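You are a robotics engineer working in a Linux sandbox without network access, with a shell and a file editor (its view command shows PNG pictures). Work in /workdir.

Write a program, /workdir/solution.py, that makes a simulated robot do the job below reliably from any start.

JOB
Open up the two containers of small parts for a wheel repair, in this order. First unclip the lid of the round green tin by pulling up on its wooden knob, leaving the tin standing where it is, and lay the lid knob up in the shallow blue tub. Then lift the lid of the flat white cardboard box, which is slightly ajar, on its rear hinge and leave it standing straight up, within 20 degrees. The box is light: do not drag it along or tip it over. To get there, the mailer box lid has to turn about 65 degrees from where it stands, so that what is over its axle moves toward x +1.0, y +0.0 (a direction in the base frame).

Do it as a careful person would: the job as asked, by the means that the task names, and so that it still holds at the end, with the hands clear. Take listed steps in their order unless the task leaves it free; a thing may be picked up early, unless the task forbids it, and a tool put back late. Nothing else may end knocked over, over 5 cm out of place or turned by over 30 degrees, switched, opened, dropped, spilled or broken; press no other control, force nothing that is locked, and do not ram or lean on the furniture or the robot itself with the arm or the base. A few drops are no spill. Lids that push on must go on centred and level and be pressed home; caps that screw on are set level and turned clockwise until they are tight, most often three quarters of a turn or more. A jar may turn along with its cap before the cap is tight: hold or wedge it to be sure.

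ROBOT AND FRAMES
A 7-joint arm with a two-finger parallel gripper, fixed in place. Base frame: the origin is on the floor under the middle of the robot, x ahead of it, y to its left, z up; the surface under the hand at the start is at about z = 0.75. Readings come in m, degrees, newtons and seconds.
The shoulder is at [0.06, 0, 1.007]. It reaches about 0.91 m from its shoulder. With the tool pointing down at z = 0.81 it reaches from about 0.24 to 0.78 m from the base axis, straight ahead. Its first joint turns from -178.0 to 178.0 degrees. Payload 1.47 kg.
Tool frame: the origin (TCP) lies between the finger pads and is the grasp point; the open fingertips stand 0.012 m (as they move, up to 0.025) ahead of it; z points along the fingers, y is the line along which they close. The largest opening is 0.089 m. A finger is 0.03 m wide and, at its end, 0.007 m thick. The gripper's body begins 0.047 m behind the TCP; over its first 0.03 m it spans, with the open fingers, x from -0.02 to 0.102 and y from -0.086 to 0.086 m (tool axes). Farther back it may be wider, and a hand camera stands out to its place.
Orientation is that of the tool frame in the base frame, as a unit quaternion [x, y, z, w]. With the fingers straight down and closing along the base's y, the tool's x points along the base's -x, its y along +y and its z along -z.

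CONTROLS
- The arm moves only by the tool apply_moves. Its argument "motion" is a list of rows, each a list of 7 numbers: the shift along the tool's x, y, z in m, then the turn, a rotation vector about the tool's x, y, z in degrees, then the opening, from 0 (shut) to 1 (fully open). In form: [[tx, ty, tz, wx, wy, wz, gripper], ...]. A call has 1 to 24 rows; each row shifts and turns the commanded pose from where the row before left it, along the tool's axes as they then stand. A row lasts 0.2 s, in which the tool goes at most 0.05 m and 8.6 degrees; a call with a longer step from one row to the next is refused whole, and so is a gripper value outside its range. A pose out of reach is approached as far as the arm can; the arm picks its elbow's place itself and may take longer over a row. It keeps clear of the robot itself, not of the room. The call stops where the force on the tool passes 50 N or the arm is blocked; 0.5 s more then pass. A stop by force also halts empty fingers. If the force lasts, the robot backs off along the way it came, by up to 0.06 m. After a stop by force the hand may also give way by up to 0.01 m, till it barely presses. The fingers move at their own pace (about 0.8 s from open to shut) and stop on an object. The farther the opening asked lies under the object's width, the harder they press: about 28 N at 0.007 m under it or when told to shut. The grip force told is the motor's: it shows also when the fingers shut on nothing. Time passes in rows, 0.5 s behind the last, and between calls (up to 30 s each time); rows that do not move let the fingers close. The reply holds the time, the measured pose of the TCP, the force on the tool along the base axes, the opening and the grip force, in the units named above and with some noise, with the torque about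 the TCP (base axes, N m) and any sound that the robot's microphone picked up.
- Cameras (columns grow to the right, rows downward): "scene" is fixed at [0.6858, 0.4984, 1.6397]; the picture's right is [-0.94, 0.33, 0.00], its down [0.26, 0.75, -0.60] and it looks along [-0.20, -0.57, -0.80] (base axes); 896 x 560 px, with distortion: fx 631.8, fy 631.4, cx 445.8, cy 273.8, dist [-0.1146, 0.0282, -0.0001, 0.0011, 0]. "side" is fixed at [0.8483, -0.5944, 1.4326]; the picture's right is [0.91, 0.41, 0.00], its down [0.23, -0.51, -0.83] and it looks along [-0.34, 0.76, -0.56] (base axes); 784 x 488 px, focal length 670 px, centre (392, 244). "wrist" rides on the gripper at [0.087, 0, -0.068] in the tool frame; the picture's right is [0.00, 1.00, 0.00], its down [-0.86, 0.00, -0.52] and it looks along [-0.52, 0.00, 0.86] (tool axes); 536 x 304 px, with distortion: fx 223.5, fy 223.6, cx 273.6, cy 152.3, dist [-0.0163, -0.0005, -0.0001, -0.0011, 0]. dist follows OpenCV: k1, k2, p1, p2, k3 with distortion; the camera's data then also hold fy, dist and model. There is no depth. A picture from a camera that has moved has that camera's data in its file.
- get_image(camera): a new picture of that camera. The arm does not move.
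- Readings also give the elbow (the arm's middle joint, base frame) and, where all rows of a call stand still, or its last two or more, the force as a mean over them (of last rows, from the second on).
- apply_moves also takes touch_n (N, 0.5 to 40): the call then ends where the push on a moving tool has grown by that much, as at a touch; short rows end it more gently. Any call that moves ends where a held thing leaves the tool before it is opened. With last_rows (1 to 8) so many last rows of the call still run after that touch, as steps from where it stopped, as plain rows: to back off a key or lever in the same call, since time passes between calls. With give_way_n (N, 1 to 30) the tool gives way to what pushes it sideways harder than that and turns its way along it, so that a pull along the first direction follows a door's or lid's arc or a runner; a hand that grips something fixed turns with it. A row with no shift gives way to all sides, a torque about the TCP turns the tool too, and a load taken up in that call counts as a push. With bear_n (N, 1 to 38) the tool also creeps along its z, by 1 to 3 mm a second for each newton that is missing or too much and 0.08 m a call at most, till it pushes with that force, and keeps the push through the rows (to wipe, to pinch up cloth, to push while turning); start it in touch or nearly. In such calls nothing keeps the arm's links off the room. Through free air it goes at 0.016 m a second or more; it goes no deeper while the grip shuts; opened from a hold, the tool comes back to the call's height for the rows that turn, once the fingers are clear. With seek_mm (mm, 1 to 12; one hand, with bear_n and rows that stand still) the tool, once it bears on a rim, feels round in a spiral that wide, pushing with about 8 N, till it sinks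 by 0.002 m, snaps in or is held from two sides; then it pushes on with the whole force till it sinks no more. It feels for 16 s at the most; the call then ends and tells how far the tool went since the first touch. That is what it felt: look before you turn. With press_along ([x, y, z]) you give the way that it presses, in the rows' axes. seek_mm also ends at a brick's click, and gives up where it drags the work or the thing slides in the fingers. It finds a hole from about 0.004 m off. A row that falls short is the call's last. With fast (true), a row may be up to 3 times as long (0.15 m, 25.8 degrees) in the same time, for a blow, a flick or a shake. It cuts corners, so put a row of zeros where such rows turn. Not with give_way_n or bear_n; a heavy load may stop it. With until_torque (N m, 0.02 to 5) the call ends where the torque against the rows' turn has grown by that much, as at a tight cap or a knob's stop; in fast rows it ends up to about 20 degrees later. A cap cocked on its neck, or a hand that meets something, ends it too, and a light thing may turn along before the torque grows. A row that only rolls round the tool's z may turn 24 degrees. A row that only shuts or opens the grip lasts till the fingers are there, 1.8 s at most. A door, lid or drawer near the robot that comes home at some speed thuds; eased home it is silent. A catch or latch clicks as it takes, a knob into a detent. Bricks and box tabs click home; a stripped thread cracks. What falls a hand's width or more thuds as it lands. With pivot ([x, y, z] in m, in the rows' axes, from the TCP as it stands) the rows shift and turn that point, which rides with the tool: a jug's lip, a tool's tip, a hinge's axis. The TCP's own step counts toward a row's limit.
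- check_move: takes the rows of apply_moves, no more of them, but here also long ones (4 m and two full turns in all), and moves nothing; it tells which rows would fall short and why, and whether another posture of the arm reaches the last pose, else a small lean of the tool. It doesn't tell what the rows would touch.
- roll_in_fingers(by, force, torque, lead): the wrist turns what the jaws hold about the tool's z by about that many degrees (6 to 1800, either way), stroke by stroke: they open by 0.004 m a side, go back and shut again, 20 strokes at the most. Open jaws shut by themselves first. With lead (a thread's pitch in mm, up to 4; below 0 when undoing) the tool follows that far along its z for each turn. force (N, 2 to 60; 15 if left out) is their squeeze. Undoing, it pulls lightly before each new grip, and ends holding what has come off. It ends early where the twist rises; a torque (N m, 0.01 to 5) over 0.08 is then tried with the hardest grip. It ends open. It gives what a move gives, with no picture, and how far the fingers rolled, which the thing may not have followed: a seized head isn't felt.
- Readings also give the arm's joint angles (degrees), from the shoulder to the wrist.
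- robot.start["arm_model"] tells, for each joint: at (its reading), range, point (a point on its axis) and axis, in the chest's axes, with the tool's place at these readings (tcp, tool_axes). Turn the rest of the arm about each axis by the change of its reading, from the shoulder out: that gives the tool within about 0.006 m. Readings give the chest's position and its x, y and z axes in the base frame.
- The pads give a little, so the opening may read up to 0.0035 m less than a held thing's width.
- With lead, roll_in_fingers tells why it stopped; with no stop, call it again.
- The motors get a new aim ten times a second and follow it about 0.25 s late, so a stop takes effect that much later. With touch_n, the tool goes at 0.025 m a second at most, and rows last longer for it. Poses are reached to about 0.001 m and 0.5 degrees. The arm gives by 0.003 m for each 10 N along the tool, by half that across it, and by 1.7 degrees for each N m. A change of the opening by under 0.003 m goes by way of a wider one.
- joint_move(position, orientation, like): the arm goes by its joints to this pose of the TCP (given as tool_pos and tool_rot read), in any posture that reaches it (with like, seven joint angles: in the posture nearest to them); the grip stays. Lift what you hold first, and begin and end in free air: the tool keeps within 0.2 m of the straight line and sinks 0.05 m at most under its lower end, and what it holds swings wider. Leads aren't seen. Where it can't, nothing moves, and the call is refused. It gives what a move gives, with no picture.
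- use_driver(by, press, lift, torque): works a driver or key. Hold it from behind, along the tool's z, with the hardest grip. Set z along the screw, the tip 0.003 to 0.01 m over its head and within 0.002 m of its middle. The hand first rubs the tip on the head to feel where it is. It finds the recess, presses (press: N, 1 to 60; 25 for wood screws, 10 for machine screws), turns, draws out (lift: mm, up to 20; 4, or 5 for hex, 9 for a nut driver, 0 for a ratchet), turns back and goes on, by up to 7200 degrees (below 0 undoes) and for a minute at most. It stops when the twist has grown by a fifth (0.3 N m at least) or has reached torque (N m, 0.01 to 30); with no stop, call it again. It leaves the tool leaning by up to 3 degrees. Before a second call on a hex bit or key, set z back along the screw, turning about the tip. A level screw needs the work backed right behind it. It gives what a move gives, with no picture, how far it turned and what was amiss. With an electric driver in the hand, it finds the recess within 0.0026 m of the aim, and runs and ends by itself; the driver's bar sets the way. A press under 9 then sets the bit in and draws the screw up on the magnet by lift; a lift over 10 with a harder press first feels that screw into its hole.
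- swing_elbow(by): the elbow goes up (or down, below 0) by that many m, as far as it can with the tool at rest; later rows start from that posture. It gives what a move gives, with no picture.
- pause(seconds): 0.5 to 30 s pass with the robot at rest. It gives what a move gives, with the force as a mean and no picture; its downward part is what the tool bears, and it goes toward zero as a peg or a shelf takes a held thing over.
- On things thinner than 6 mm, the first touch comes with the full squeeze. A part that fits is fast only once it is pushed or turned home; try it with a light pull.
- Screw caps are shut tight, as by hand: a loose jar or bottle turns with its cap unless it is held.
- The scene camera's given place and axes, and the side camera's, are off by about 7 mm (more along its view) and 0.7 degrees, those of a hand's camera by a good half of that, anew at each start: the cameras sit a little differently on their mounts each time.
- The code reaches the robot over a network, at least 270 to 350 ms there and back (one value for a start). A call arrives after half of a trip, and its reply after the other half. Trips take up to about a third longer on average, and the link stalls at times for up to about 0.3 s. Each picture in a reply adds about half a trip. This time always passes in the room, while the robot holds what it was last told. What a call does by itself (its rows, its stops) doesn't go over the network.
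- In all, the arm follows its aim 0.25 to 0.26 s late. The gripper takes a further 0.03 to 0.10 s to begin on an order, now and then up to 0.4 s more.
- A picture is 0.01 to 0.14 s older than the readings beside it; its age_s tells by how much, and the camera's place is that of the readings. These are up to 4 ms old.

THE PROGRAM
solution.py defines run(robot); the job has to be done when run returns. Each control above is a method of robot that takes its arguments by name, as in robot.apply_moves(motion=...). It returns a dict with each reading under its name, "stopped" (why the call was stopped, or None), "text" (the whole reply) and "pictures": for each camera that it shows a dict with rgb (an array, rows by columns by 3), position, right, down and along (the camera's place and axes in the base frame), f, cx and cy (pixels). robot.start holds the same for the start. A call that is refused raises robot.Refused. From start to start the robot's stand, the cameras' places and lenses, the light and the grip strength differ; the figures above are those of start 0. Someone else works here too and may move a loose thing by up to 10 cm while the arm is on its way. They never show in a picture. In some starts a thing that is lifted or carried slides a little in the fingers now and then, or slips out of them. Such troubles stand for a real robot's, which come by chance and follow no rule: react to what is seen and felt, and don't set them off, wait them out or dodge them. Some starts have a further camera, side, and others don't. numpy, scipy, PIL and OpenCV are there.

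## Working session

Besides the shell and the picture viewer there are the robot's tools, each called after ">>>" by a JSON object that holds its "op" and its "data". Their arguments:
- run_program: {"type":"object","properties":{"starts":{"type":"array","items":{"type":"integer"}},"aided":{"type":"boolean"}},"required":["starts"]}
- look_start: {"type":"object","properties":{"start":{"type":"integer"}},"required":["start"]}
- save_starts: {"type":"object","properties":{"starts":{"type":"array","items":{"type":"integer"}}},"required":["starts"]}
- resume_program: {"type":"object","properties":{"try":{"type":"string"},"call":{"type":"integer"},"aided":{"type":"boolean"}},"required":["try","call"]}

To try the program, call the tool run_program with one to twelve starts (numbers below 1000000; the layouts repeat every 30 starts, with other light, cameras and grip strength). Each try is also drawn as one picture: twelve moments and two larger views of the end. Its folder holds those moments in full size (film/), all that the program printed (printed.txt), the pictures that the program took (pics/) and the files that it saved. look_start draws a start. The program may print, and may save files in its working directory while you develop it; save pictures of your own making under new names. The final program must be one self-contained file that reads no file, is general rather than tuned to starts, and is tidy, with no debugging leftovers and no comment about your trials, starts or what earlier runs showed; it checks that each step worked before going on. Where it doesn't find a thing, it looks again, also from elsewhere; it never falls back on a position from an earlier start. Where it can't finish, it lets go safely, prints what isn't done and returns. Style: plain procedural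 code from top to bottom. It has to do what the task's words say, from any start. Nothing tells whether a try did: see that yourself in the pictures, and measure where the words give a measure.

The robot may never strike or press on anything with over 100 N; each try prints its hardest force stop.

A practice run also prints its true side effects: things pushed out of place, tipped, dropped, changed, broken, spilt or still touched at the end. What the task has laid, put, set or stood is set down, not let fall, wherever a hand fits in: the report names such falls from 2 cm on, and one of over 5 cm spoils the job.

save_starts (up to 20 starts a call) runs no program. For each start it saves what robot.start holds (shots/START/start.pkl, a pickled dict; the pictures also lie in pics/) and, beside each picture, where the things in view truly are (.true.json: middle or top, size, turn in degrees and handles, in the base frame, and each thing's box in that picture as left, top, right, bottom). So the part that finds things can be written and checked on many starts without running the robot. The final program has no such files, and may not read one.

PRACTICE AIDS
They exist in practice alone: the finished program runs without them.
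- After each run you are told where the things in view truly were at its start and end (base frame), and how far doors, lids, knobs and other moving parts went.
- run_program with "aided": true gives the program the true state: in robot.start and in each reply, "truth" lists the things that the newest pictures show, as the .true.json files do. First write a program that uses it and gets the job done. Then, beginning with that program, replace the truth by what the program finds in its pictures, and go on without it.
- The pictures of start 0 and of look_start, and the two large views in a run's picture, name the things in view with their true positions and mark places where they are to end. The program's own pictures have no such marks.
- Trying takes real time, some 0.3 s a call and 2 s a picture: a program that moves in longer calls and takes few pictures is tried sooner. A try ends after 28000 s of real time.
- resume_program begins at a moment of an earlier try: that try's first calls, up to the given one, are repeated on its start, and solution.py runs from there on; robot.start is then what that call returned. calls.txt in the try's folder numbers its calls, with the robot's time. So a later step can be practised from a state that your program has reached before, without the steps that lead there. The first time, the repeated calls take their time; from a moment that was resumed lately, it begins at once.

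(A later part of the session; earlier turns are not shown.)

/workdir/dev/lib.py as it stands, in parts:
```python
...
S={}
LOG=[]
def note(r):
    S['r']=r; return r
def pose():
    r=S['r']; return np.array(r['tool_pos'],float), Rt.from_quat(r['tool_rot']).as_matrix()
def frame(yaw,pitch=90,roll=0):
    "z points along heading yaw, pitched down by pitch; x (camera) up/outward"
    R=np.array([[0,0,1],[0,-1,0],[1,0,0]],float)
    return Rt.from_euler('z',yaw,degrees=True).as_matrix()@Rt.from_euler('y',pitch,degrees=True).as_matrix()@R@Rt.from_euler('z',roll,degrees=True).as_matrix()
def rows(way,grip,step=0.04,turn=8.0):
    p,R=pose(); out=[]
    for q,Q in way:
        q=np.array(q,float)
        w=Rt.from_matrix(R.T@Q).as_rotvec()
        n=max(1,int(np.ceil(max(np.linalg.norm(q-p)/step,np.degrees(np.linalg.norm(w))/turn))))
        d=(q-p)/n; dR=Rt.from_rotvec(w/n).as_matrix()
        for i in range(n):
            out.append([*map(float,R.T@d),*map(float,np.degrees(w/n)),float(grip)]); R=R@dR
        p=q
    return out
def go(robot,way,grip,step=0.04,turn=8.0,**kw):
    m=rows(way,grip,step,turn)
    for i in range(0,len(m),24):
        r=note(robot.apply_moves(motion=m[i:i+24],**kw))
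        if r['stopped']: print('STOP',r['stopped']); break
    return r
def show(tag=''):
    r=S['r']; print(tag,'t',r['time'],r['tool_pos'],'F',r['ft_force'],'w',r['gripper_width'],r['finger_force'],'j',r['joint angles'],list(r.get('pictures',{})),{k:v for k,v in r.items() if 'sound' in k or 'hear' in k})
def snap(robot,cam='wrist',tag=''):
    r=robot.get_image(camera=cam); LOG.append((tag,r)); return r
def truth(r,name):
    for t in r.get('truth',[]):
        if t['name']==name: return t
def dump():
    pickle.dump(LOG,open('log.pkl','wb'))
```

View /workdir/runs/003_start4/film.png

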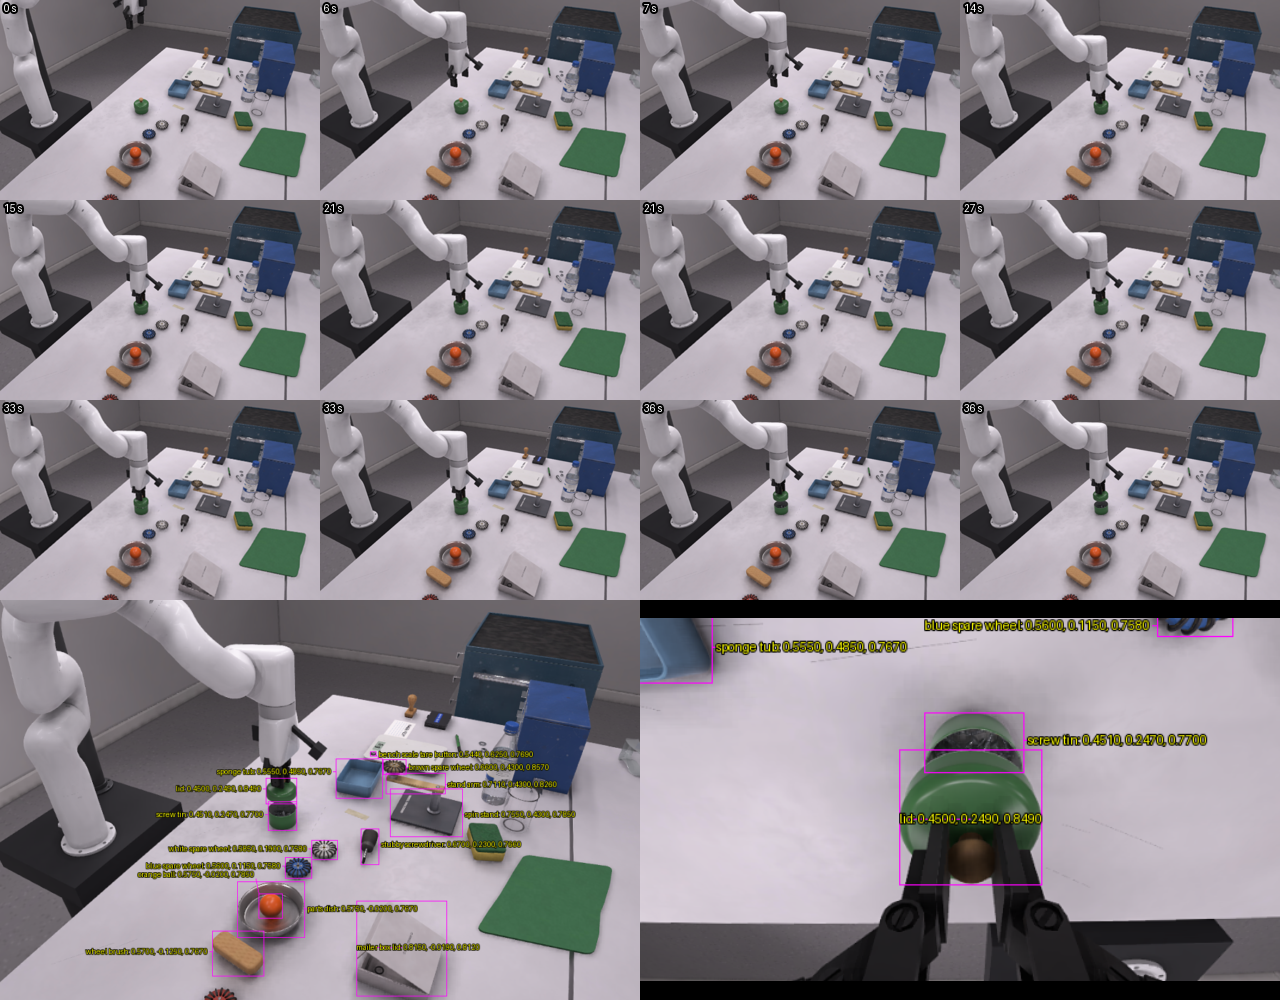

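```bash
cd /workdir; python3 - <<'E'
s=open('dev/lib.py').read()
s=s.replace("    p,R=pose(); out=[]\n","    p,R=S.get('aim') or pose(); out=[]\n").replace("        p=q\n    return out","        p=q\n    S['aim']=(p,R)\n    return out")
s=s.replace("print('STOP',r['stopped']); break","print('STOP',r['stopped']); S['aim']=None; break")
s+='''
def jm(robot,p,R,like=None):
    r=note(robot.joint_move(position=[float(v) for v in p],orientation=[float(v) for v in Rt.from_matrix(R).as_quat()],like=like)); S['aim']=(np.array(p,float),R); return r
'''
open('dev/lib.py','w').write(s)
E
cat > dev/e2.py <<'E'
def run(robot):
    note(robot.start)
    P=np.array(truth(robot.start,'mailer box lid')['pivot'])
    jm(robot,[0.5,0.0,1.08],frame(0),like=[0,0,0,90,0,90,0]); show()
    for dx,dy,z,yaw,pit in [(-0.35,0,1.05,0,45),(-0.25,0,0.98,0,45),(-0.2,0.12,0.95,-25,40),(-0.2,-0.12,0.95,25,40),(-0.2,0,0.9,0,30),(-0.17,0,0.84,0,30)]:
        go(robot,[([P[0]+dx,P[1]+dy,z],frame(yaw,pit))],0); show(); snap(robot,tag='box')
    L,F=0.115,0.032
    def at(th,pit,d,low=0):
        t=np.radians(th); R=frame(0,pit)
        E=P+L*np.array([-np.cos(t),0,np.sin(t)])+F*np.array([-np.sin(t),0,-np.cos(t)])
        U=E+d*R[:,2]-low*R[:,0]
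        return U-0.015*R[:,0]-0.025*R[:,2],R
    go(robot,[at(25,30,-0.02,0.005)],0,step=0.02); show('pre'); snap(robot); snap(robot,'scene')
    go(robot,[at(25,30,0.010,0.005)],0,step=0.005); show('in'); snap(robot); r=snap(robot,'scene'); print(truth(r,'mailer box lid'))
    for th in (30,40,50,60,70,80,90):
        pit=np.interp(th,[40,90],[30,50])
        go(robot,[at(th,pit,0.012)],0,step=0.003,turn=2); show(th); r=snap(robot,'scene'); print(truth(r,'mailer box lid'))
        if th in(60,90): snap(robot)
    go(robot,[at(90,50,0.012,0.01),at(90,50,-0.03,0.03)],0,step=0.005); show('out'); r=snap(robot,'scene'); print(truth(r,'mailer box lid')); snap(robot)
    robot.pause(seconds=10); r=snap(robot,'scene'); print(truth(r,'mailer box lid'))
    for dx,dy,z,yaw,pit in [(-0.2,0,0.93,0,30),(-0.2,0.12,0.95,-25,40),(-0.2,-0.12,0.95,25,40),(-0.25,0,0.98,0,45)]:
        go(robot,[([P[0]+dx,P[1]+dy,z],frame(yaw,pit))],0); show(); snap(robot,tag='open')
    dump()
E
cat dev/lib.py dev/e2.py > solution.py
```

```text
(no output)
```

>>> {"op": "run_program", "data": {"starts": [1], "aided": true}}

```text
start 1: the program ran to its end; ended at 71 s after 48 calls; force stops 0; side effects: none; picture: runs/004_start1/film.png
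truly, at the start (base frame, m): screw tin middle [0.45, 0.3, 0.77], turned -90.0 degrees; mailer box lid middle [0.815, 0.031, 0.812], turned to 25.0 degrees (shut 0.0, open 170.0); orange ball middle [0.575, 0.03, 0.785], turned -90.0 degrees; lid middle [0.45, 0.3, 0.798], turned -90.0 degrees; parts dish middle [0.575, 0.03, 0.767], turned -90.0 degrees; blue spare wheel middle [0.56, 0.165, 0.758], turned -90.0 degrees; wheel brush middle [0.57, -0.075, 0.767], turned -10.0 degrees; white spare wheel middle [0.585, 0.24, 0.758], turned -90.0 degrees
truly, at the end (base frame, m): screw tin middle [0.45, 0.3, 0.77], turned -90.0 degrees; mailer box lid middle [0.878, 0.031, 0.855], turned to 92.0 degrees (shut 0.0, open 170.0); orange ball middle [0.575, 0.03, 0.785], turned -90.0 degrees; parts dish middle [0.575, 0.03, 0.767], turned -90.0 degrees; wheel brush middle [0.57, -0.075, 0.767], turned -10.0 degrees; blue spare wheel middle [0.56, 0.165, 0.758], turned -90.0 degrees; o-ring middle [0.792, 0.007, 0.753], turned -90.0 degrees; o-ring middle [0.795, 0.06, 0.753], turned -90.0 degrees; o-ring middle [0.8, 0.032, 0.753], turned -90.0 degrees; mailer box middle [0.822, 0.031, 0.767], turned -90.0 degrees; red spare wheel middle [0.59, -0.16, 0.758], turned -90.0 degrees; white spare wheel middle [0.585, 0.24, 0.758], turned -90.0 degrees; o-ring middle [0.835, 0.05, 0.753], turned -90.0 degrees; o-ring middle [0.845, 0.015, 0.753], turned -90.0 degrees; wood offcut middle [0.703, -0.19, 0.751], turned -50.0 degrees; stubby screwdriver middle [0.67, 0.28, 0.766], turned -80.0 degrees
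truly, parts that move: mailer box lid turns from 0 (shut) to 170 (open) degrees: 25 at the start, 25 to 92 on the way, 92 at the end; stand arm turns from 0 (shut) to 90 (open) degrees: 0 at the start, 0 to 0 on the way, 0 at the end
: [[0.796, 0.034, 0.867]], 'moves': 'turns', 'axis': [0.0, 1.0, 0.0], 'pivot': [0.879, 0.034, 0.786], 'now': 52.3, 'shut_open': [0.0, 170.0]}
60 t 35.0 [0.7743, 0.0344, 0.8652] F [-0.5, 0.0, -0.7] w 0.0002 23.0 j [-48.1, 59.0, 61.8, 98.4, -122.0, 30.2, 82.0] [] {}
{'name': 'mailer box lid', 'centre': [0.843, 0.031, 0.845], 'handles': [[0.81, 0.034, 0.879]], 'moves': 'turns', 'axis': [0.0, 1.0, 0.0], 'pivot': [0.879, 0.034, 0.786], 'now': 61.5, 'shut_open': [0.0, 170.0]}
70 t 38.3 [0.7899, 0.0347, 0.8803] F [-0.3, 0.0, -0.3] w 0.0002 22.4 j [-45.5, 58.9, 61.8, 93.7, -107.8, 31.1, 69.3] [] {}
{'name': 'mailer box lid', 'centre': [0.854, 0.031, 0.85], 'handles': [[0.828, 0.034, 0.89]], 'moves': 'turns', 'axis': [0.0, 1.0, 0.0], 'pivot': [0.879, 0.034, 0.786], 'now': 71.7, 'shut_open': [0.0, 170.0]}
80 t 41.2 [0.8079, 0.0349, 0.8916] F [-1.1, 0.2, -0.5] w 0.0002 22.7 j [-42.6, 60.6, 63.0, 87.7, -96.3, 35.0, 57.4] [] {}
{'name': 'mailer box lid', 'centre': [0.866, 0.031, 0.854], 'handles': [[0.847, 0.034, 0.897]], 'moves': 'turns', 'axis': [0.0, 1.0, 0.0], 'pivot': [0.879, 0.034, 0.786], 'now': 81.6, 'shut_open': [0.0, 170.0]}
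90 t 44.1 [0.8278, 0.0334, 0.9008] F [0.1, 0.2, 0.1] w 0.0002 22.7 j [-38.8, 63.4, 64.7, 79.5, -87.0, 40.6, 46.4] [] {}
{'name': 'mailer box lid', 'centre': [0.878, 0.031, 0.855], 'handles': [[0.867, 0.034, 0.901]], 'moves': 'turns', 'axis': [0.0, 1.0, 0.0], 'pivot': [0.879, 0.034, 0.786], 'now': 92.0, 'shut_open': [0.0, 170.0]}
out t 48.3 [0.7753, 0.0337, 0.9136] F [-1.3, -0.5, -0.2] w 0.0002 22.7 j [-47.9, 55.7, 67.3, 94.4, -88.5, 38.7, 53.4] [] {}
{'name': 'mailer box lid', 'centre': [0.878, 0.031, 0.855], 'handles': [[0.867, 0.034, 0.901]], 'moves': 'turns', 'axis': [0.0, 1.0, 0.0], 'pivot': [0.879, 0.034, 0.786], 'now': 92.0, 'shut_open': [0.0, 170.0]}
{'name': 'mailer box lid', 'centre': [0.878, 0.031, 0.855], 'handles': [[0.867, 0.034, 0.901]], 'moves': 'turns', 'axis': [0.0, 1.0, 0.0], 'pivot': [0.879, 0.034, 0.786], 'now': 92.0, 'shut_open': [0.0, 170.0]}
 t 62.1 [0.6783, 0.034, 0.9287] F [-0.1, -0.2, -0.5] w 0.0002 22.6 j [-69.0, 44.3, 76.2, 122.8, -136.4, 31.7, 103.0] [] {}
 t 65.0 [0.6807, 0.1543, 0.9497] F [0.3, -0.5, -0.1] w 0.0002 22.6 j [-36.2, 40.5, 73.3, 109.8, -99.2, 66.3, 104.5] [] {}
 t 67.8 [0.6814, -0.0842, 0.9475] F [0.1, 0.2, 0.2] w 0.0002 22.9 j [-85.6, 64.9, 82.0, 115.8, -70.6, 22.7, 0.8] [] {}
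 t 70.1 [0.6288, 0.037, 0.9812] F [-0.3, 0.8, 0.6] w 0.0002 22.7 j [-85.6, 27.2, 90.5, 128.3, -83.8, 22.3, 66.5] [] {}
```

```bash
cd /workdir; grep -v '^{' runs/004_start1/printed.txt | cut -c1-170 | head -12; grep -o "'now': [0-9.]*" runs/004_start1/printed.txt | tr '\n' ' '; cat > dev/mont.py <<'E'
import sys,glob,cv2,numpy as np
def mont(ims,cols,out):
    while len(ims)%cols: ims.append(np.zeros_like(ims[0]))
    cv2.imwrite(out,np.vstack([np.hstack(ims[j:j+cols]) for j in range(0,len(ims),cols)]))
if __name__=='__main__':
    fs=sorted(glob.glob(sys.argv[1]+'/pics/*_wrist.png'))
    if len(sys.argv)>2: fs=eval('fs['+sys.argv[2]+']')
    ims=[]
    for f in fs:
        m=cv2.imread(f); cv2.putText(m,f.split('/')[-1][:3],(3,14),0,0.5,(0,0,255),1); ims.append(m)
    mont(ims,3,'pics/m.png')
E
python3 dev/mont.py runs/004_start1 1:; python3 -c "
import pickle
L=pickle.load(open('runs/004_start1/log.pkl','rb'))
print([t for t in L[-1][1]['truth'] if 'box' in t['name']])"
```

```text
 t 3.7 [0.5001, -0.0001, 1.0799] F [-0.6, 0.0, -0.2] w 0.0888 0.0 j [1.1, -7.6, -1.1, 106.7, -0.2, 80.8, 0.4] [] {}
 t 5.7 [0.5297, 0.0352, 1.0496] F [0.5, -0.1, 0.0] w 0.0002 22.8 j [-0.8, -27.2, 5.3, 149.9, -5.0, 12.4, 9.4] [] {}
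 t 7.8 [0.6284, 0.0335, 0.9803] F [0.7, 0.5, -0.4] w 0.0002 22.9 j [-18.3, 0.1, 17.6, 135.7, -30.6, -0.9, 30.1] [] {}
 t 10.1 [0.679, 0.156, 0.9519] F [0.0, -0.6, 0.0] w 0.0002 23.1 j [-0.3, 19.0, 24.6, 109.9, -78.7, 41.9, 104.4] [] {}
 t 13.6 [0.6778, -0.0828, 0.9488] F [-0.4, -0.5, 0.9] w 0.0002 23.2 j [-41.8, 34.2, 22.0, 89.8, -130.6, -34.0, 92.2] [] {}
 t 15.8 [0.6809, 0.0361, 0.8988] F [-0.1, -0.5, 0.2] w 0.0002 22.5 j [-67.1, 50.4, 74.4, 122.9, -141.2, 35.4, 102.7] [] {}
 t 18.2 [0.7097, 0.033, 0.8398] F [0.0, 0.1, 0.7] w 0.0002 22.9 j [-59.5, 60.1, 67.0, 116.0, -149.7, 38.0, 103.8] [] {}
pre t 19.9 [0.7121, 0.0343, 0.8105] F [0.3, -0.3, 0.2] w 0.0002 22.7 j [-57.7, 64.0, 64.7, 114.6, -154.0, 39.4, 105.2] [] {}
in t 23.0 [0.7389, 0.0345, 0.797] F [0.2, -0.6, -0.4] w 0.0002 23.0 j [-53.4, 67.7, 62.6, 107.5, -154.2, 37.7, 103.4] [] {}
30 t 26.5 [0.7458, 0.0345, 0.8089] F [-0.3, -0.4, -1.2] w 0.0002 22.3 j [-52.9, 66.7, 63.1, 106.4, -151.9, 36.8, 102.1] [] {}
40 t 29.2 [0.7518, 0.0354, 0.829] F [-0.7, 0.0, -0.7] w 0.0002 23.1 j [-52.7, 64.7, 63.9, 105.6, -148.4, 35.6, 100.2] [] {}
50 t 32.1 [0.7629, 0.0339, 0.8479] F [-0.2, 0.2, -0.3] w 0.0002 22.6 j [-50.5, 61.4, 62.9, 101.8, -135.7, 31.9, 92.2] [] {}
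'now': 25.1 'now': 32.3 'now': 41.8 'now': 52.3 'now': 61.5 'now': 71.7 'now': 81.6 'now': 92.0 'now': 92.0 'now': 92.0 [{'name': 'mailer box lid', 'centre': [0.878, 0.031, 0.855], 'handles': [[0.867, 0.034, 0.901]], 'moves': 'turns', 'axis': [0.0, 1.0, 0.0], 'pivot': [0.879, 0.034, 0.786], 'now': 92.0, 'shut_open': [0.0, 170.0]}, {'name': 'mailer box', 'centre': [0.822, 0.031, 0.767], 'size': [0.112, 0.115, 0.035], 'yaw': -90.0, 'tilt': 0, 'foot_top_z': [0.75, 0.785]}]
```

View /workdir/pics/m.png

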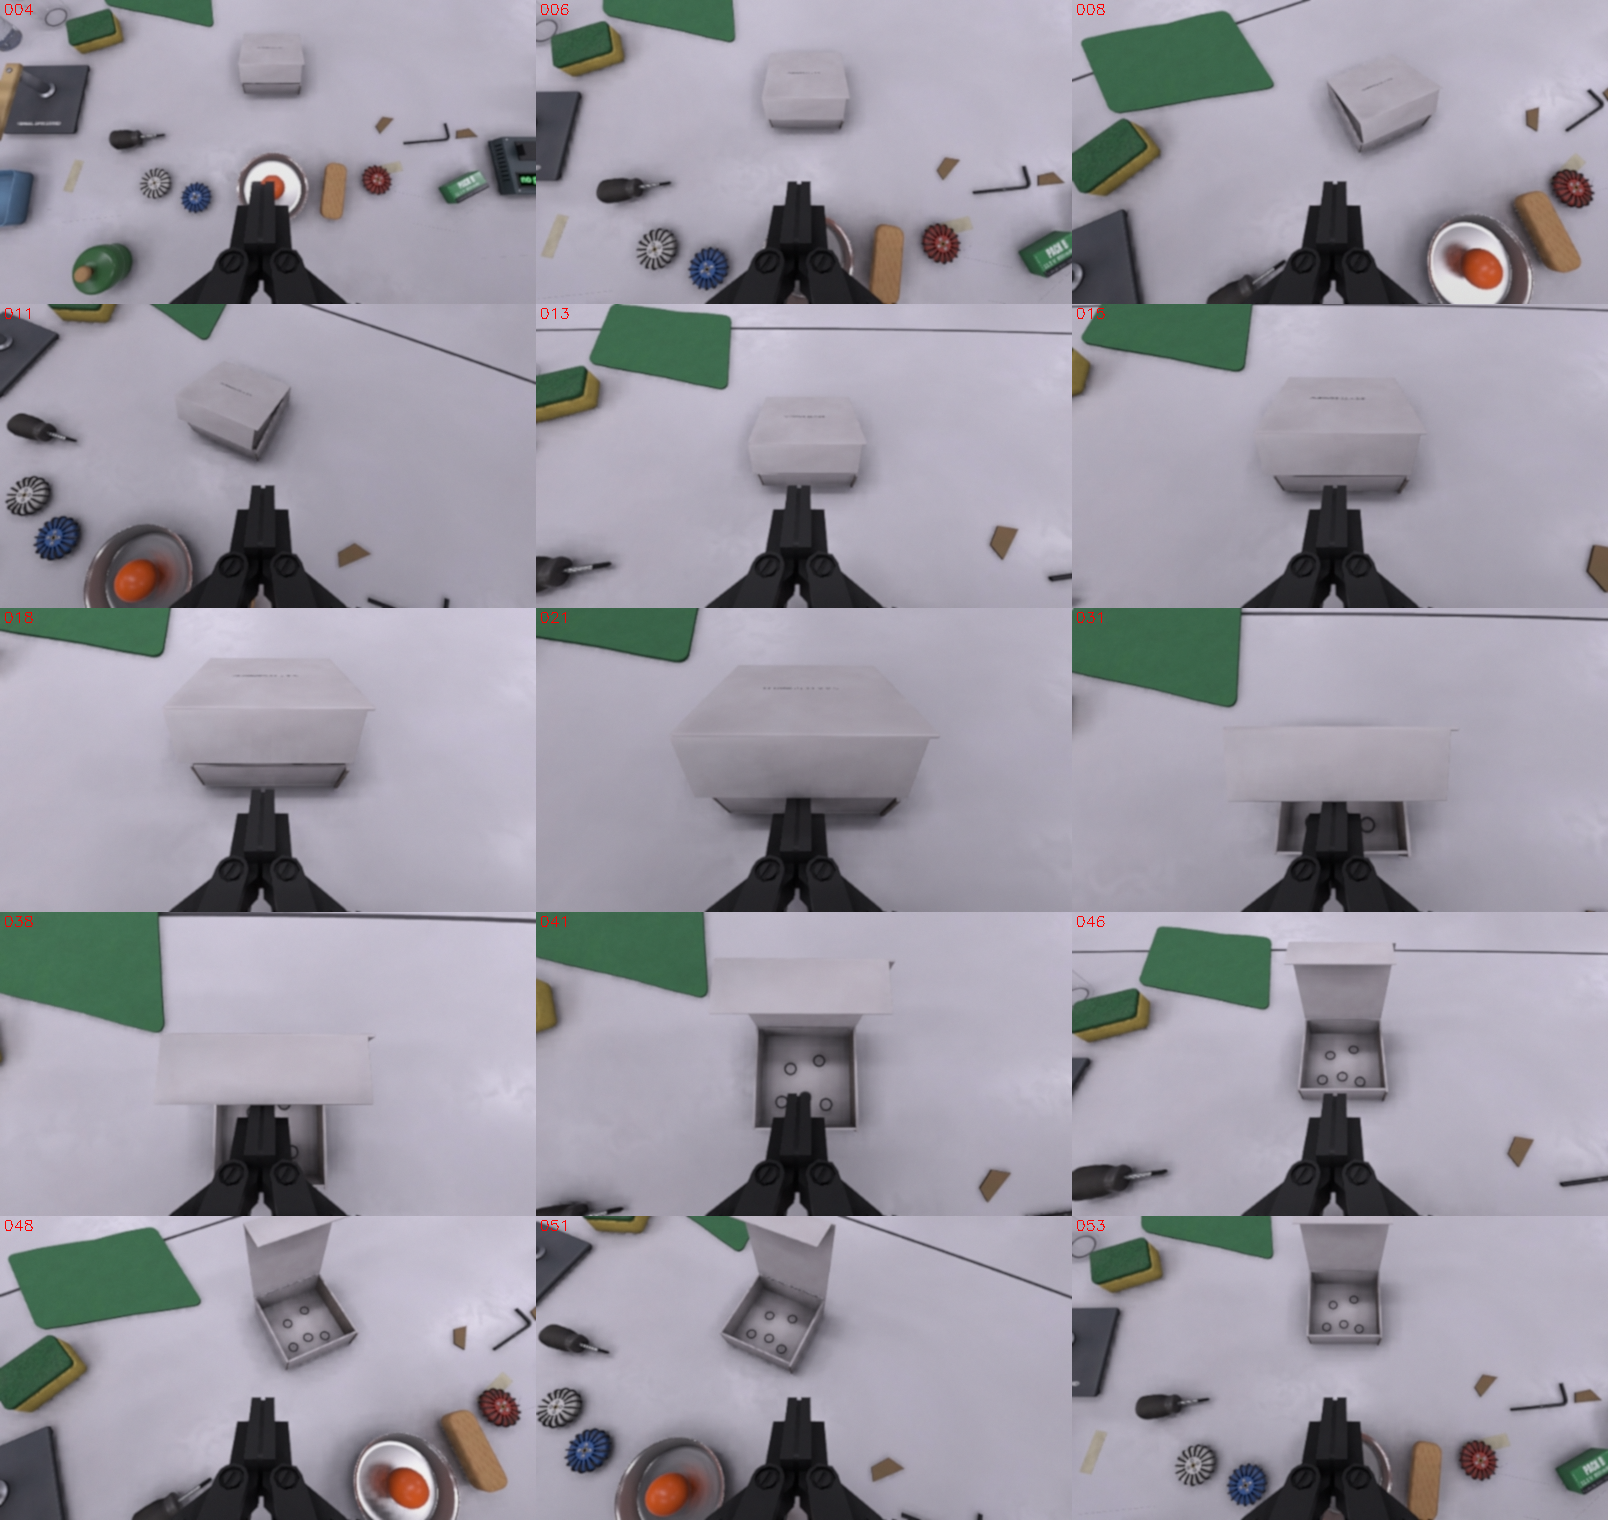

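View /workdir/runs/004_start1/film.png

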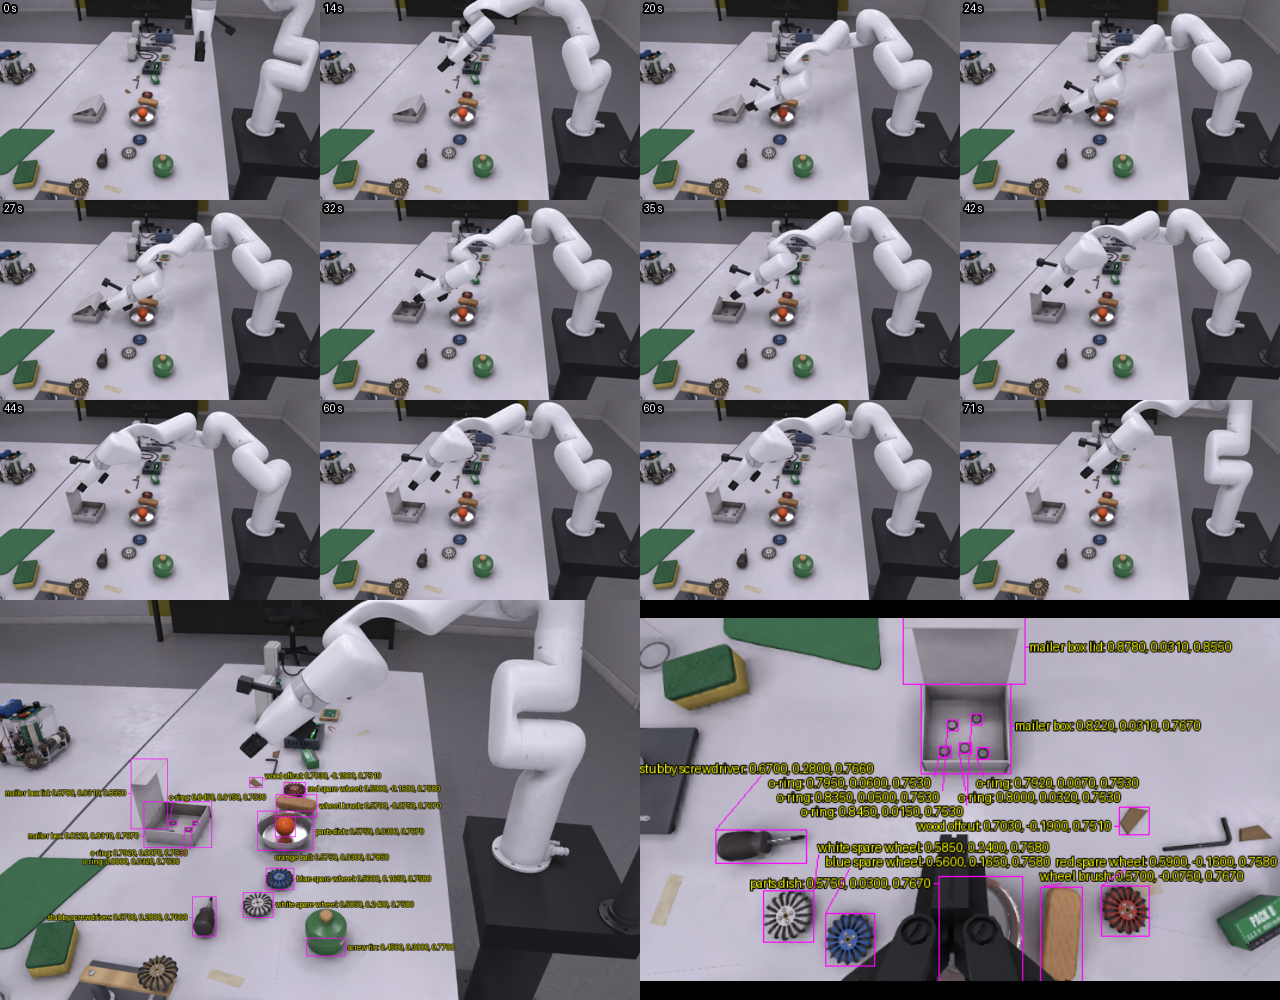

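```bash
cd /workdir; python3 - <<'E'
import cv2,numpy as np,json
d='runs/003_start4/pics/'
ims=[]
for f,b in [('005_wrist',(268,130,90)),('009_wrist',(268,170,110)),('011_wrist',(268,190,110)),('036_wrist',(268,160,110))]:
    m=cv2.imread(d+f+'.png'); x,y,r=b; ims.append(cv2.resize(m[y-r:y+r,x-r:x+r],(480,480),interpolation=cv2.INTER_CUBIC))
for i,c in [(7,'scene'),(1,'scene'),(18,'scene'),(27,'scene')]:
    im=cv2.imread(f'shots/{i}/pics/000_{c}.png')
    t=[t for t in json.load(open(f'shots/{i}/pics/000_{c}.true.json'))['things'] if t['name']=='screw tin'][0]
    b=t['box'];cx=(b[0]+b[2])//2;cy=(b[1]+b[3])//2-15
    im=cv2.copyMakeBorder(im,100,100,100,100,0)
    ims.append(cv2.resize(im[cy+55:cy+145,cx+55:cx+145],(480,480),interpolation=cv2.INTER_CUBIC))
cv2.imwrite('pics/m.png',np.vstack([np.hstack(ims[:4]),np.hstack(ims[4:])])[::1,::1])
E
```

```text
(no output)
```

View /workdir/pics/m.png

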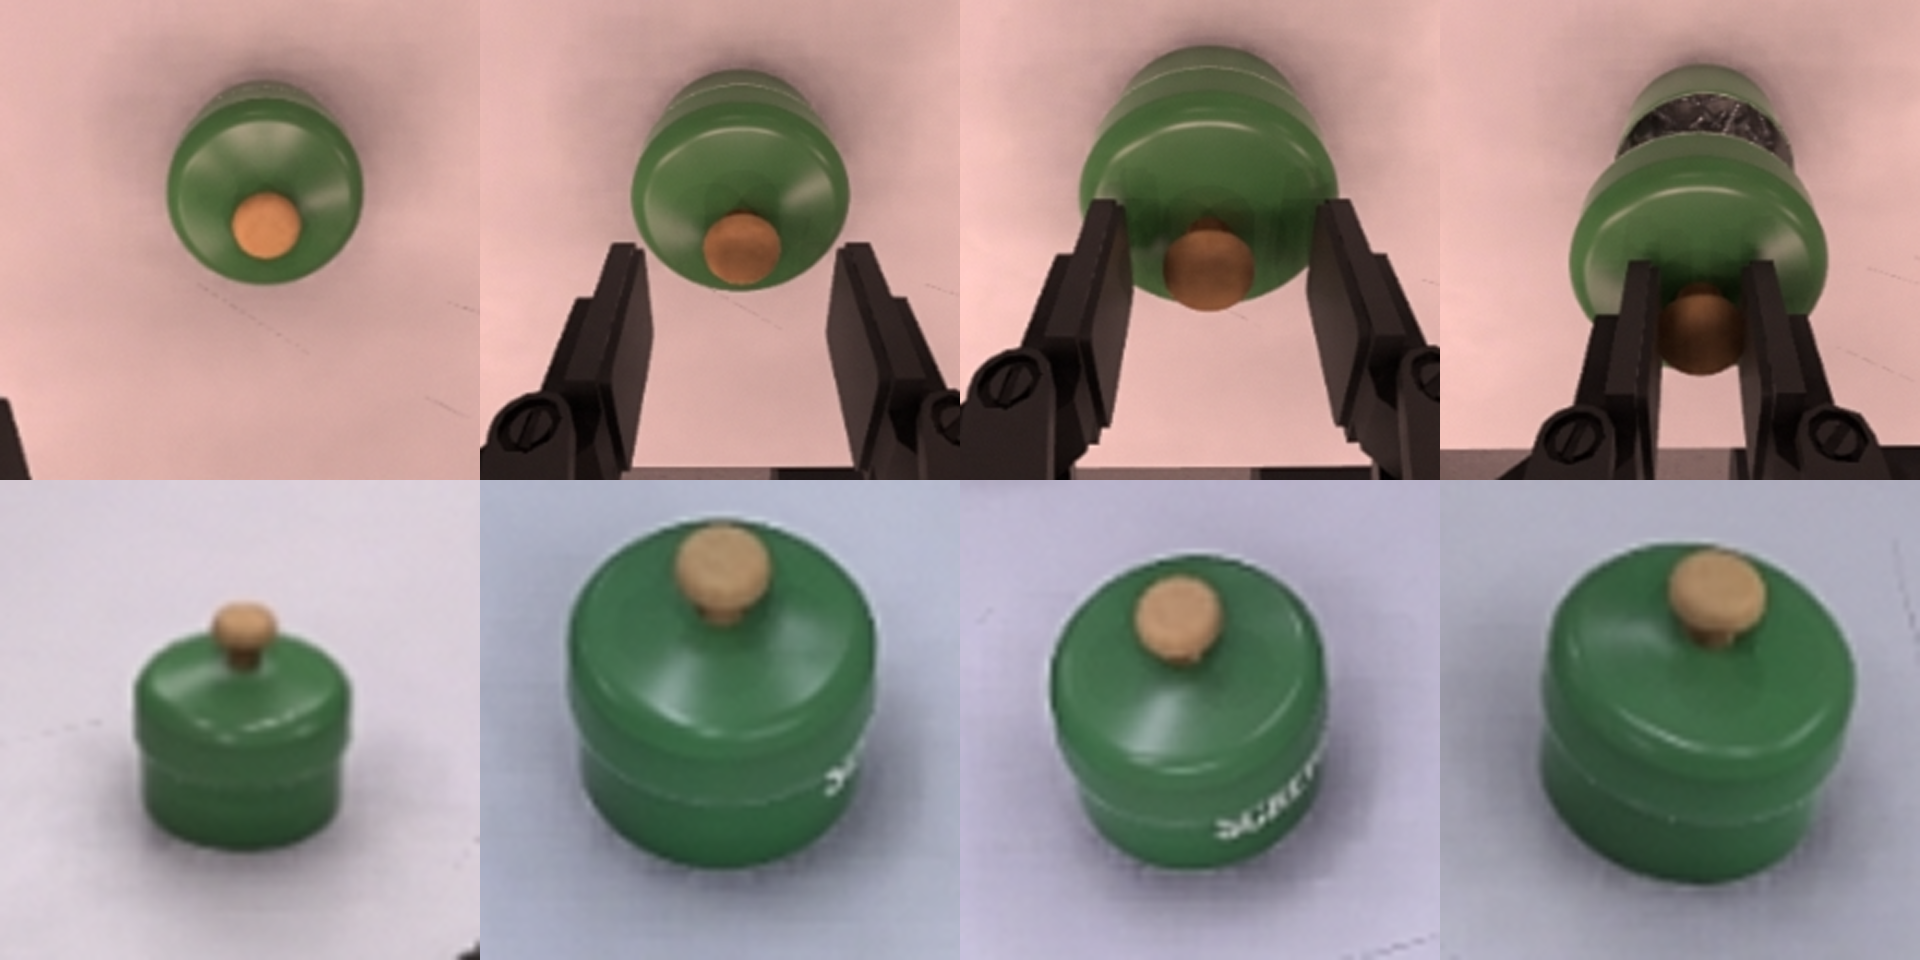

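```bash
cd /workdir; cat > dev/e3.py <<'E'
SH=np.array([0.06,0,1.007])
def heading(p): return np.degrees(np.arctan2(p[1]-SH[1],p[0]-SH[0]))
def radial(p,pitch,roll=0): return np.array(p,float),frame(heading(p),pitch,roll)
K={}
def look(robot,tag,cam='wrist'):
    r=robot.get_image(camera=cam); r['pose']=S['r']; LOG.append((tag,r))
    for t in r.get('truth',[]):
        n=t['name']
        if n in K and np.linalg.norm(np.array(K[n]['centre'][:2])-t['centre'][:2])>0.008 and n not in('lid','mailer box lid'): print('MOVED',tag,n,K[n]['centre'],K[n].get('yaw'),t['centre'],t.get('yaw'))
        K[n]=t
    return r
def run(robot):
    note(robot.start); LOG.append(('start',robot.start))
    for t in robot.start['truth']: K[t['name']]=t
    for i,h in enumerate((-35,0,35)):
        p=SH+[0.42*np.cos(np.radians(h)),0.42*np.sin(np.radians(h)),0.07]
        if i==0: jm(robot,*radial(p,50),like=[h,0,0,110,0,20,0])
        else: go(robot,[radial(p,50)],1,turn=8.5,step=0.049)
        show('survey'); look(robot,'survey')
    def over(c,back,z,pit):
        c=np.array(c,float); u=c-SH; u[2]=0; u/=np.linalg.norm(u)
        p=c-back*u; p[2]=z
        return radial(p,pit)
    go(robot,[over(K['sponge tub']['centre'],0.08,0.95,60)],1); show('tub'); look(robot,'tub')
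    go(robot,[over(K['screw tin']['centre'],0.07,0.95,60)],1); show('tin'); look(robot,'tin1')
    def grasp(up=0):
        k=np.array(K['lid']['handles'][0]); R=frame(heading(k),70)
        return k-0.015*R[:,2]+[0,0,up],R
    for it in range(3):
        k=K['lid']['handles'][0]
        go(robot,[grasp(0.05)],1); show('tin'); look(robot,'tin2')
        if np.linalg.norm(np.array(k)-K['lid']['handles'][0])<0.004: break
    go(robot,[grasp(0.02)],0.55,step=0.02)
    go(robot,[grasp(0)],0.55,step=0.004,touch_n=4); show('down'); look(robot,'tin3')
    note(robot.apply_moves(motion=[[0,0,0,0,0,0,0]])); show('grip')
    p,R=S['aim'] or pose()
    go(robot,[(p+[0,0,0.032],R)],0,step=0.003); show('pull'); look(robot,'held'); print(K['lid'],K['screw tin'])
    z=p[2]+0.032
    def tubpose(z):
        k=np.array(K['sponge tub']['centre']); R=frame(heading(k),70); p=k-0.015*R[:,2]; p[2]=z
        return p,R
    for it in range(3):
        k=K['sponge tub']['centre']
        go(robot,[tubpose(z)],0,step=0.02); show('carry'); look(robot,'carry'); print(K['lid'])
        if np.linalg.norm(np.array(k)-K['sponge tub']['centre'])<0.004: break
    if S['r']['gripper_width']>0.01:
        go(robot,[tubpose(0.795)],0,step=0.002,touch_n=2.5); show('set'); look(robot,'set'); print(K['lid'],K['sponge tub'])
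        S['aim']=None
    note(robot.apply_moves(motion=[[0,0,0,0,0,0,0.5]])); show('open')
    p,R=pose()
    go(robot,[(p+[0,0,0.06],R)],0.5,step=0.02); look(robot,'placed0')
    go(robot,[over(K['sponge tub']['centre'],0.08,0.95,60)],1); look(robot,'placed'); print(K['lid'],K['sponge tub'])
    look(robot,'placed','scene')
    def piv():
        t=K['mailer box lid']; a=np.array(t['axis']); return np.array(t['pivot']),np.degrees(np.arctan2(-a[0],a[1]))
    def view(dx,dy,z,pit,roll):
        P,yaw=piv(); p=P+Rt.from_euler('z',yaw,degrees=True).apply([dx,dy,0]); p[2]=z
        return radial(p,pit,roll)
    go(robot,[view(-0.2,0.14,1.0,50,0)],0)
    for v in [(-0.16,0.09,0.91,45,-55),(-0.16,-0.09,0.91,45,55),(-0.2,0,0.88,30,0)]:
        go(robot,[view(*v)],0); show('box'); look(robot,'box')
    L,F=0.115,0.032
    def at(th,pit,d,low=0):
        P,yaw=piv(); Z=Rt.from_euler('z',yaw,degrees=True)
        t=np.radians(th); R=frame(yaw,pit)
        E=P+Z.apply(L*np.array([-np.cos(t),0,np.sin(t)])+F*np.array([-np.sin(t),0,-np.cos(t)]))
        U=E+d*R[:,2]-low*R[:,0]
        return U-0.015*R[:,0]-0.025*R[:,2],R
    go(robot,[at(25,30,-0.025,0.005)],0,step=0.02); show('pre'); look(robot,'pre'); print(K['mailer box lid'])
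    go(robot,[at(25,30,0.010,0.005)],0,step=0.005); show('in'); look(robot,'in')
    go(robot,[at(th,np.interp(th,[40,90],[30,38]),0.012) for th in range(28,90,2)],0,step=0.006); show('top'); look(robot,'top')
    go(robot,[at(88,38,0.012,0.01),at(88,38,-0.03,0.03)],0,step=0.01); show('out')
    for v in [(-0.2,0,0.94,30,0),(-0.15,0.12,0.95,40,-55)]:
        go(robot,[view(*v)],0); show('box'); look(robot,'open')
    print(K['mailer box lid'])
    dump()
E
cat dev/lib.py dev/e3.py > solution.py
```

```text
(no output)
```

>>> {"op": "run_program", "data": {"starts": [2], "aided": true}}

```text
start 2: the program crashed; ended at 10 s after 6 calls; force stops 0; side effects: none; picture: runs/005_start2/film.png
truly, at the start (base frame, m): screw tin middle [0.4, 0.35, 0.77], turned -90.0 degrees; mailer box lid middle [0.765, 0.081, 0.812], turned to 25.0 degrees (shut 0.0, open 170.0); lid middle [0.4, 0.35, 0.798], turned -90.0 degrees; blue spare wheel middle [0.51, 0.215, 0.758], turned -90.0 degrees; white spare wheel middle [0.535, 0.29, 0.758], turned -90.0 degrees; orange ball middle [0.525, 0.08, 0.785], turned -90.0 degrees; parts dish middle [0.525, 0.08, 0.767], turned -90.0 degrees; stubby screwdriver middle [0.62, 0.33, 0.766], turned -80.0 degrees
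truly, at the end (base frame, m): screw tin middle [0.4, 0.35, 0.77], turned -90.0 degrees; mailer box lid middle [0.765, 0.081, 0.812], turned to 25.0 degrees (shut 0.0, open 170.0); lid middle [0.4, 0.35, 0.798], turned -90.0 degrees; blue spare wheel middle [0.51, 0.215, 0.758], turned -90.0 degrees; white spare wheel middle [0.535, 0.29, 0.758], turned -90.0 degrees; orange ball middle [0.525, 0.08, 0.785], turned -90.0 degrees; parts dish middle [0.525, 0.08, 0.767], turned -90.0 degrees; stubby screwdriver middle [0.62, 0.33, 0.766], turned -80.0 degrees; brown spare wheel middle [0.61, 0.53, 0.857], turned -90.0 degrees; wheel brush middle [0.52, -0.025, 0.767], turned -10.0 degrees
truly, parts that move: mailer box lid turns from 0 (shut) to 170 (open) degrees: 25 at the start, 25 to 25 on the way, 25 at the end; charger start button slides from 0 (shut) to 2 (open) mm: -0 at the start, -0 to -0 on the way, -0 at the end
survey t 3.2 [0.4038, -0.2415, 1.0769] F [0.2, 0.1, 0.1] w 0.0891 0.0 j [-45.1, -39.5, 9.3, 149.7, 13.1, 29.9, -9.7] [] {}
MOVED survey wood offcut [0.631, -0.303, 0.751] -90.0 [0.653, -0.14, 0.751] -50.0
survey t 5.7 [0.4797, 0.0001, 1.0775] F [0.2, 0.8, 0.4] w 0.0891 0.0 j [-18.6, -40.9, 17.2, 149.2, 23.2, 31.7, -17.0] [] {}
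survey t 9.1 [0.4041, 0.2384, 1.0771] F [-0.3, 0.5, 0.9] w 0.0891 0.0 j [7.5, -43.2, 24.4, 148.8, 33.7, 34.2, -24.6] [] {}
Traceback (most recent call last):
  File "solution.py", line 67, in run
    go(robot,[over(K['sponge tub']['centre'],0.08,0.95,60)],1); show('tub'); look(robot,'tub')
                   ~^^^^^^^^^^^^^^
KeyError: 'sponge tub'
```

```bash
cd /workdir; python3 - <<'E'
s=open('dev/e3.py').read()
s=s.replace("    for i,h in enumerate((-35,0,35)):","    K.setdefault('sponge tub',{'centre':list(np.array(K['screw tin']['centre'])+[0.105,0.235,-0.003])})\n    for i,h in enumerate((-35,0,35)):")
s=s.replace("0.42*np.cos","0.47*np.cos").replace("0.42*np.sin","0.47*np.sin").replace("radial(p,50)","radial(p,55)")
s=s.replace("not in('lid','mailer box lid')","not in('lid','wood offcut','o-ring') and tag not in('in','top','open')")
open('dev/e3.py','w').write(s)
E
cat dev/lib.py dev/e3.py > solution.py
```

```text
(no output)
```

>>> {"op": "run_program", "data": {"starts": [2], "aided": true}}

```text
start 2: the program ran to its end; ended at 84 s after 48 calls; force stops 0; side effects: none; picture: runs/006_start2/film.png
truly, at the start (base frame, m): screw tin middle [0.4, 0.35, 0.77], turned -90.0 degrees; mailer box lid middle [0.765, 0.081, 0.812], turned to 25.0 degrees (shut 0.0, open 170.0); lid middle [0.4, 0.35, 0.798], turned -90.0 degrees; blue spare wheel middle [0.51, 0.215, 0.758], turned -90.0 degrees; white spare wheel middle [0.535, 0.29, 0.758], turned -90.0 degrees; orange ball middle [0.525, 0.08, 0.785], turned -90.0 degrees; parts dish middle [0.525, 0.08, 0.767], turned -90.0 degrees; stubby screwdriver middle [0.62, 0.33, 0.766], turned -80.0 degrees
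truly, at the end (base frame, m): screw tin middle [0.401, 0.35, 0.77], turned -90.0 degrees; mailer box lid middle [0.826, 0.081, 0.855], turned to 89.8 degrees (shut 0.0, open 170.0); o-ring middle [0.746, 0.11, 0.753], turned -90.0 degrees; stubby screwdriver middle [0.62, 0.33, 0.766], turned -80.0 degrees; o-ring middle [0.751, 0.082, 0.753], turned -90.0 degrees; mailer box middle [0.772, 0.081, 0.767], turned -90.0 degrees; o-ring middle [0.786, 0.1, 0.753], turned -90.0 degrees; o-ring middle [0.743, 0.057, 0.753], turned -90.0 degrees; white spare wheel middle [0.535, 0.29, 0.758], turned -90.0 degrees; blue spare wheel middle [0.51, 0.215, 0.758], turned -90.0 degrees; orange ball middle [0.525, 0.08, 0.785], turned -90.0 degrees; o-ring middle [0.796, 0.065, 0.753], turned -90.0 degrees; parts dish middle [0.525, 0.08, 0.767], turned -90.0 degrees; wheel brush middle [0.52, -0.025, 0.767], turned -10.0 degrees; brown spare wheel middle [0.61, 0.53, 0.857], turned -90.0 degrees; stand arm middle [0.661, 0.53, 0.826], turned to 0.0 degrees (shut 0.0, open 90.0)
truly, parts that move: mailer box lid turns from 0 (shut) to 170 (open) degrees: 25 at the start, 25 to 89.8 on the way, 89.8 at the end; charger start button slides from 0 (shut) to 2 (open) mm: -0 at the start, -0 to -0 on the way, -0 at the end; stand arm turns from 0 (shut) to 90 (open) degrees: 0 at the start, 0 to 0 on the way, 0 at the end; bench scale tare button slides from 0 (shut) to 2 (open) mm: -0 at the start, -0 to -0 on the way, -0 at the end
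: [0.032, 0.032, 0.013], 'yaw': -90.0, 'tilt': 0, 'foot_top_z': [0.953, 0.966]}
STOP stopped in row 4: the force on the tool changed by as much as was asked; the commanded pose now lies on the row's line, as far along as the tool got
set t 40.0 [0.5012, 0.5803, 0.8135] F [-0.2, 0.3, 0.9] w 0.0208 28.0 j [46.6, 48.5, 8.3, 78.8, -10.4, 33.4, 6.0] [] {}
{'name': 'lid', 'centre': [0.85, 0.66, 0.96], 'size': [0.032, 0.032, 0.013], 'yaw': -90.0, 'tilt': 0, 'foot_top_z': [0.953, 0.966]} {'name': 'sponge tub', 'centre': [0.505, 0.585, 0.767], 'size': [0.13, 0.095, 0.035], 'yaw': -86.0, 'tilt': 0, 'foot_top_z': [0.75, 0.785]}
open t 42.0 [0.5012, 0.5804, 0.8135] F [-0.2, -0.5, 0.4] w 0.0446 0.0 j [46.6, 48.5, 8.3, 78.8, -10.4, 33.4, 6.0] [] {}
{'name': 'lid', 'centre': [0.85, 0.66, 0.96], 'size': [0.032, 0.032, 0.013], 'yaw': -90.0, 'tilt': 0, 'foot_top_z': [0.953, 0.966]} {'name': 'sponge tub', 'centre': [0.505, 0.585, 0.767], 'size': [0.13, 0.095, 0.035], 'yaw': -86.0, 'tilt': 0, 'foot_top_z': [0.75, 0.785]}
box t 52.9 [0.6707, 0.175, 0.9093] F [0.3, 0.4, 0.1] w 0.0 21.0 j [16.0, 19.6, -3.5, 124.7, -19.5, -9.7, -37.5] [] {}
box t 57.6 [0.6697, -0.0059, 0.9094] F [0.4, -1.0, -0.8] w 0.0 20.6 j [-6.2, 16.1, 11.0, 129.7, 27.5, -11.8, 29.3] [] {}
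box t 60.8 [0.6291, 0.0845, 0.8794] F [0.4, -0.2, 0.3] w 0.0 20.1 j [0.6, 24.6, 8.9, 142.1, 2.8, -46.4, -4.9] [] {}
pre t 62.9 [0.6583, 0.0837, 0.8121] F [0.0, 0.4, 0.3] w 0.0 20.6 j [6.6, 40.6, 8.5, 130.8, 17.3, -52.7, -8.9] [] {}
{'name': 'mailer box lid', 'centre': [0.765, 0.081, 0.812], 'handles': [[0.718, 0.084, 0.82]], 'moves': 'turns', 'axis': [0.0, 1.0, 0.0], 'pivot': [0.829, 0.084, 0.786], 'now': 25.0, 'shut_open': [0.0, 170.0]}
in t 65.9 [0.6895, 0.0832, 0.7951] F [1.2, -0.3, -0.3] w 0.0 20.4 j [6.7, 46.0, 7.5, 123.0, 16.5, -50.2, -9.5] [] {}
top t 75.2 [0.775, 0.0842, 0.8941] F [0.7, 0.0, -0.2] w 0.0 20.4 j [18.1, 36.7, -6.4, 105.5, 30.8, -14.9, -19.1] [] {}
out t 78.6 [0.7236, 0.0842, 0.8971] F [0.4, -0.2, 0.0] w 0.0 20.8 j [16.5, 28.9, -2.5, 118.4, 30.0, -20.9, -18.7] [] {}
box t 80.1 [0.632, 0.0845, 0.9393] F [-0.3, 0.0, -0.4] w 0.0 20.6 j [-2.8, 13.6, 13.1, 143.0, 5.4, -36.3, -6.2] [] {}
box t 83.0 [0.6824, 0.2037, 0.949] F [0.5, 0.5, 0.6] w 0.0 20.1 j [17.6, 18.4, -0.4, 122.8, -4.7, -11.0, -51.2] [] {}
{'name': 'mailer box lid', 'centre': [0.826, 0.081, 0.855], 'handles': [[0.813, 0.084, 0.901]], 'moves': 'turns', 'axis': [0.0, 1.0, 0.0], 'pivot': [0.83, 0.084, 0.786], 'now': 89.8, 'shut_open': [0.0, 170.0]}
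```

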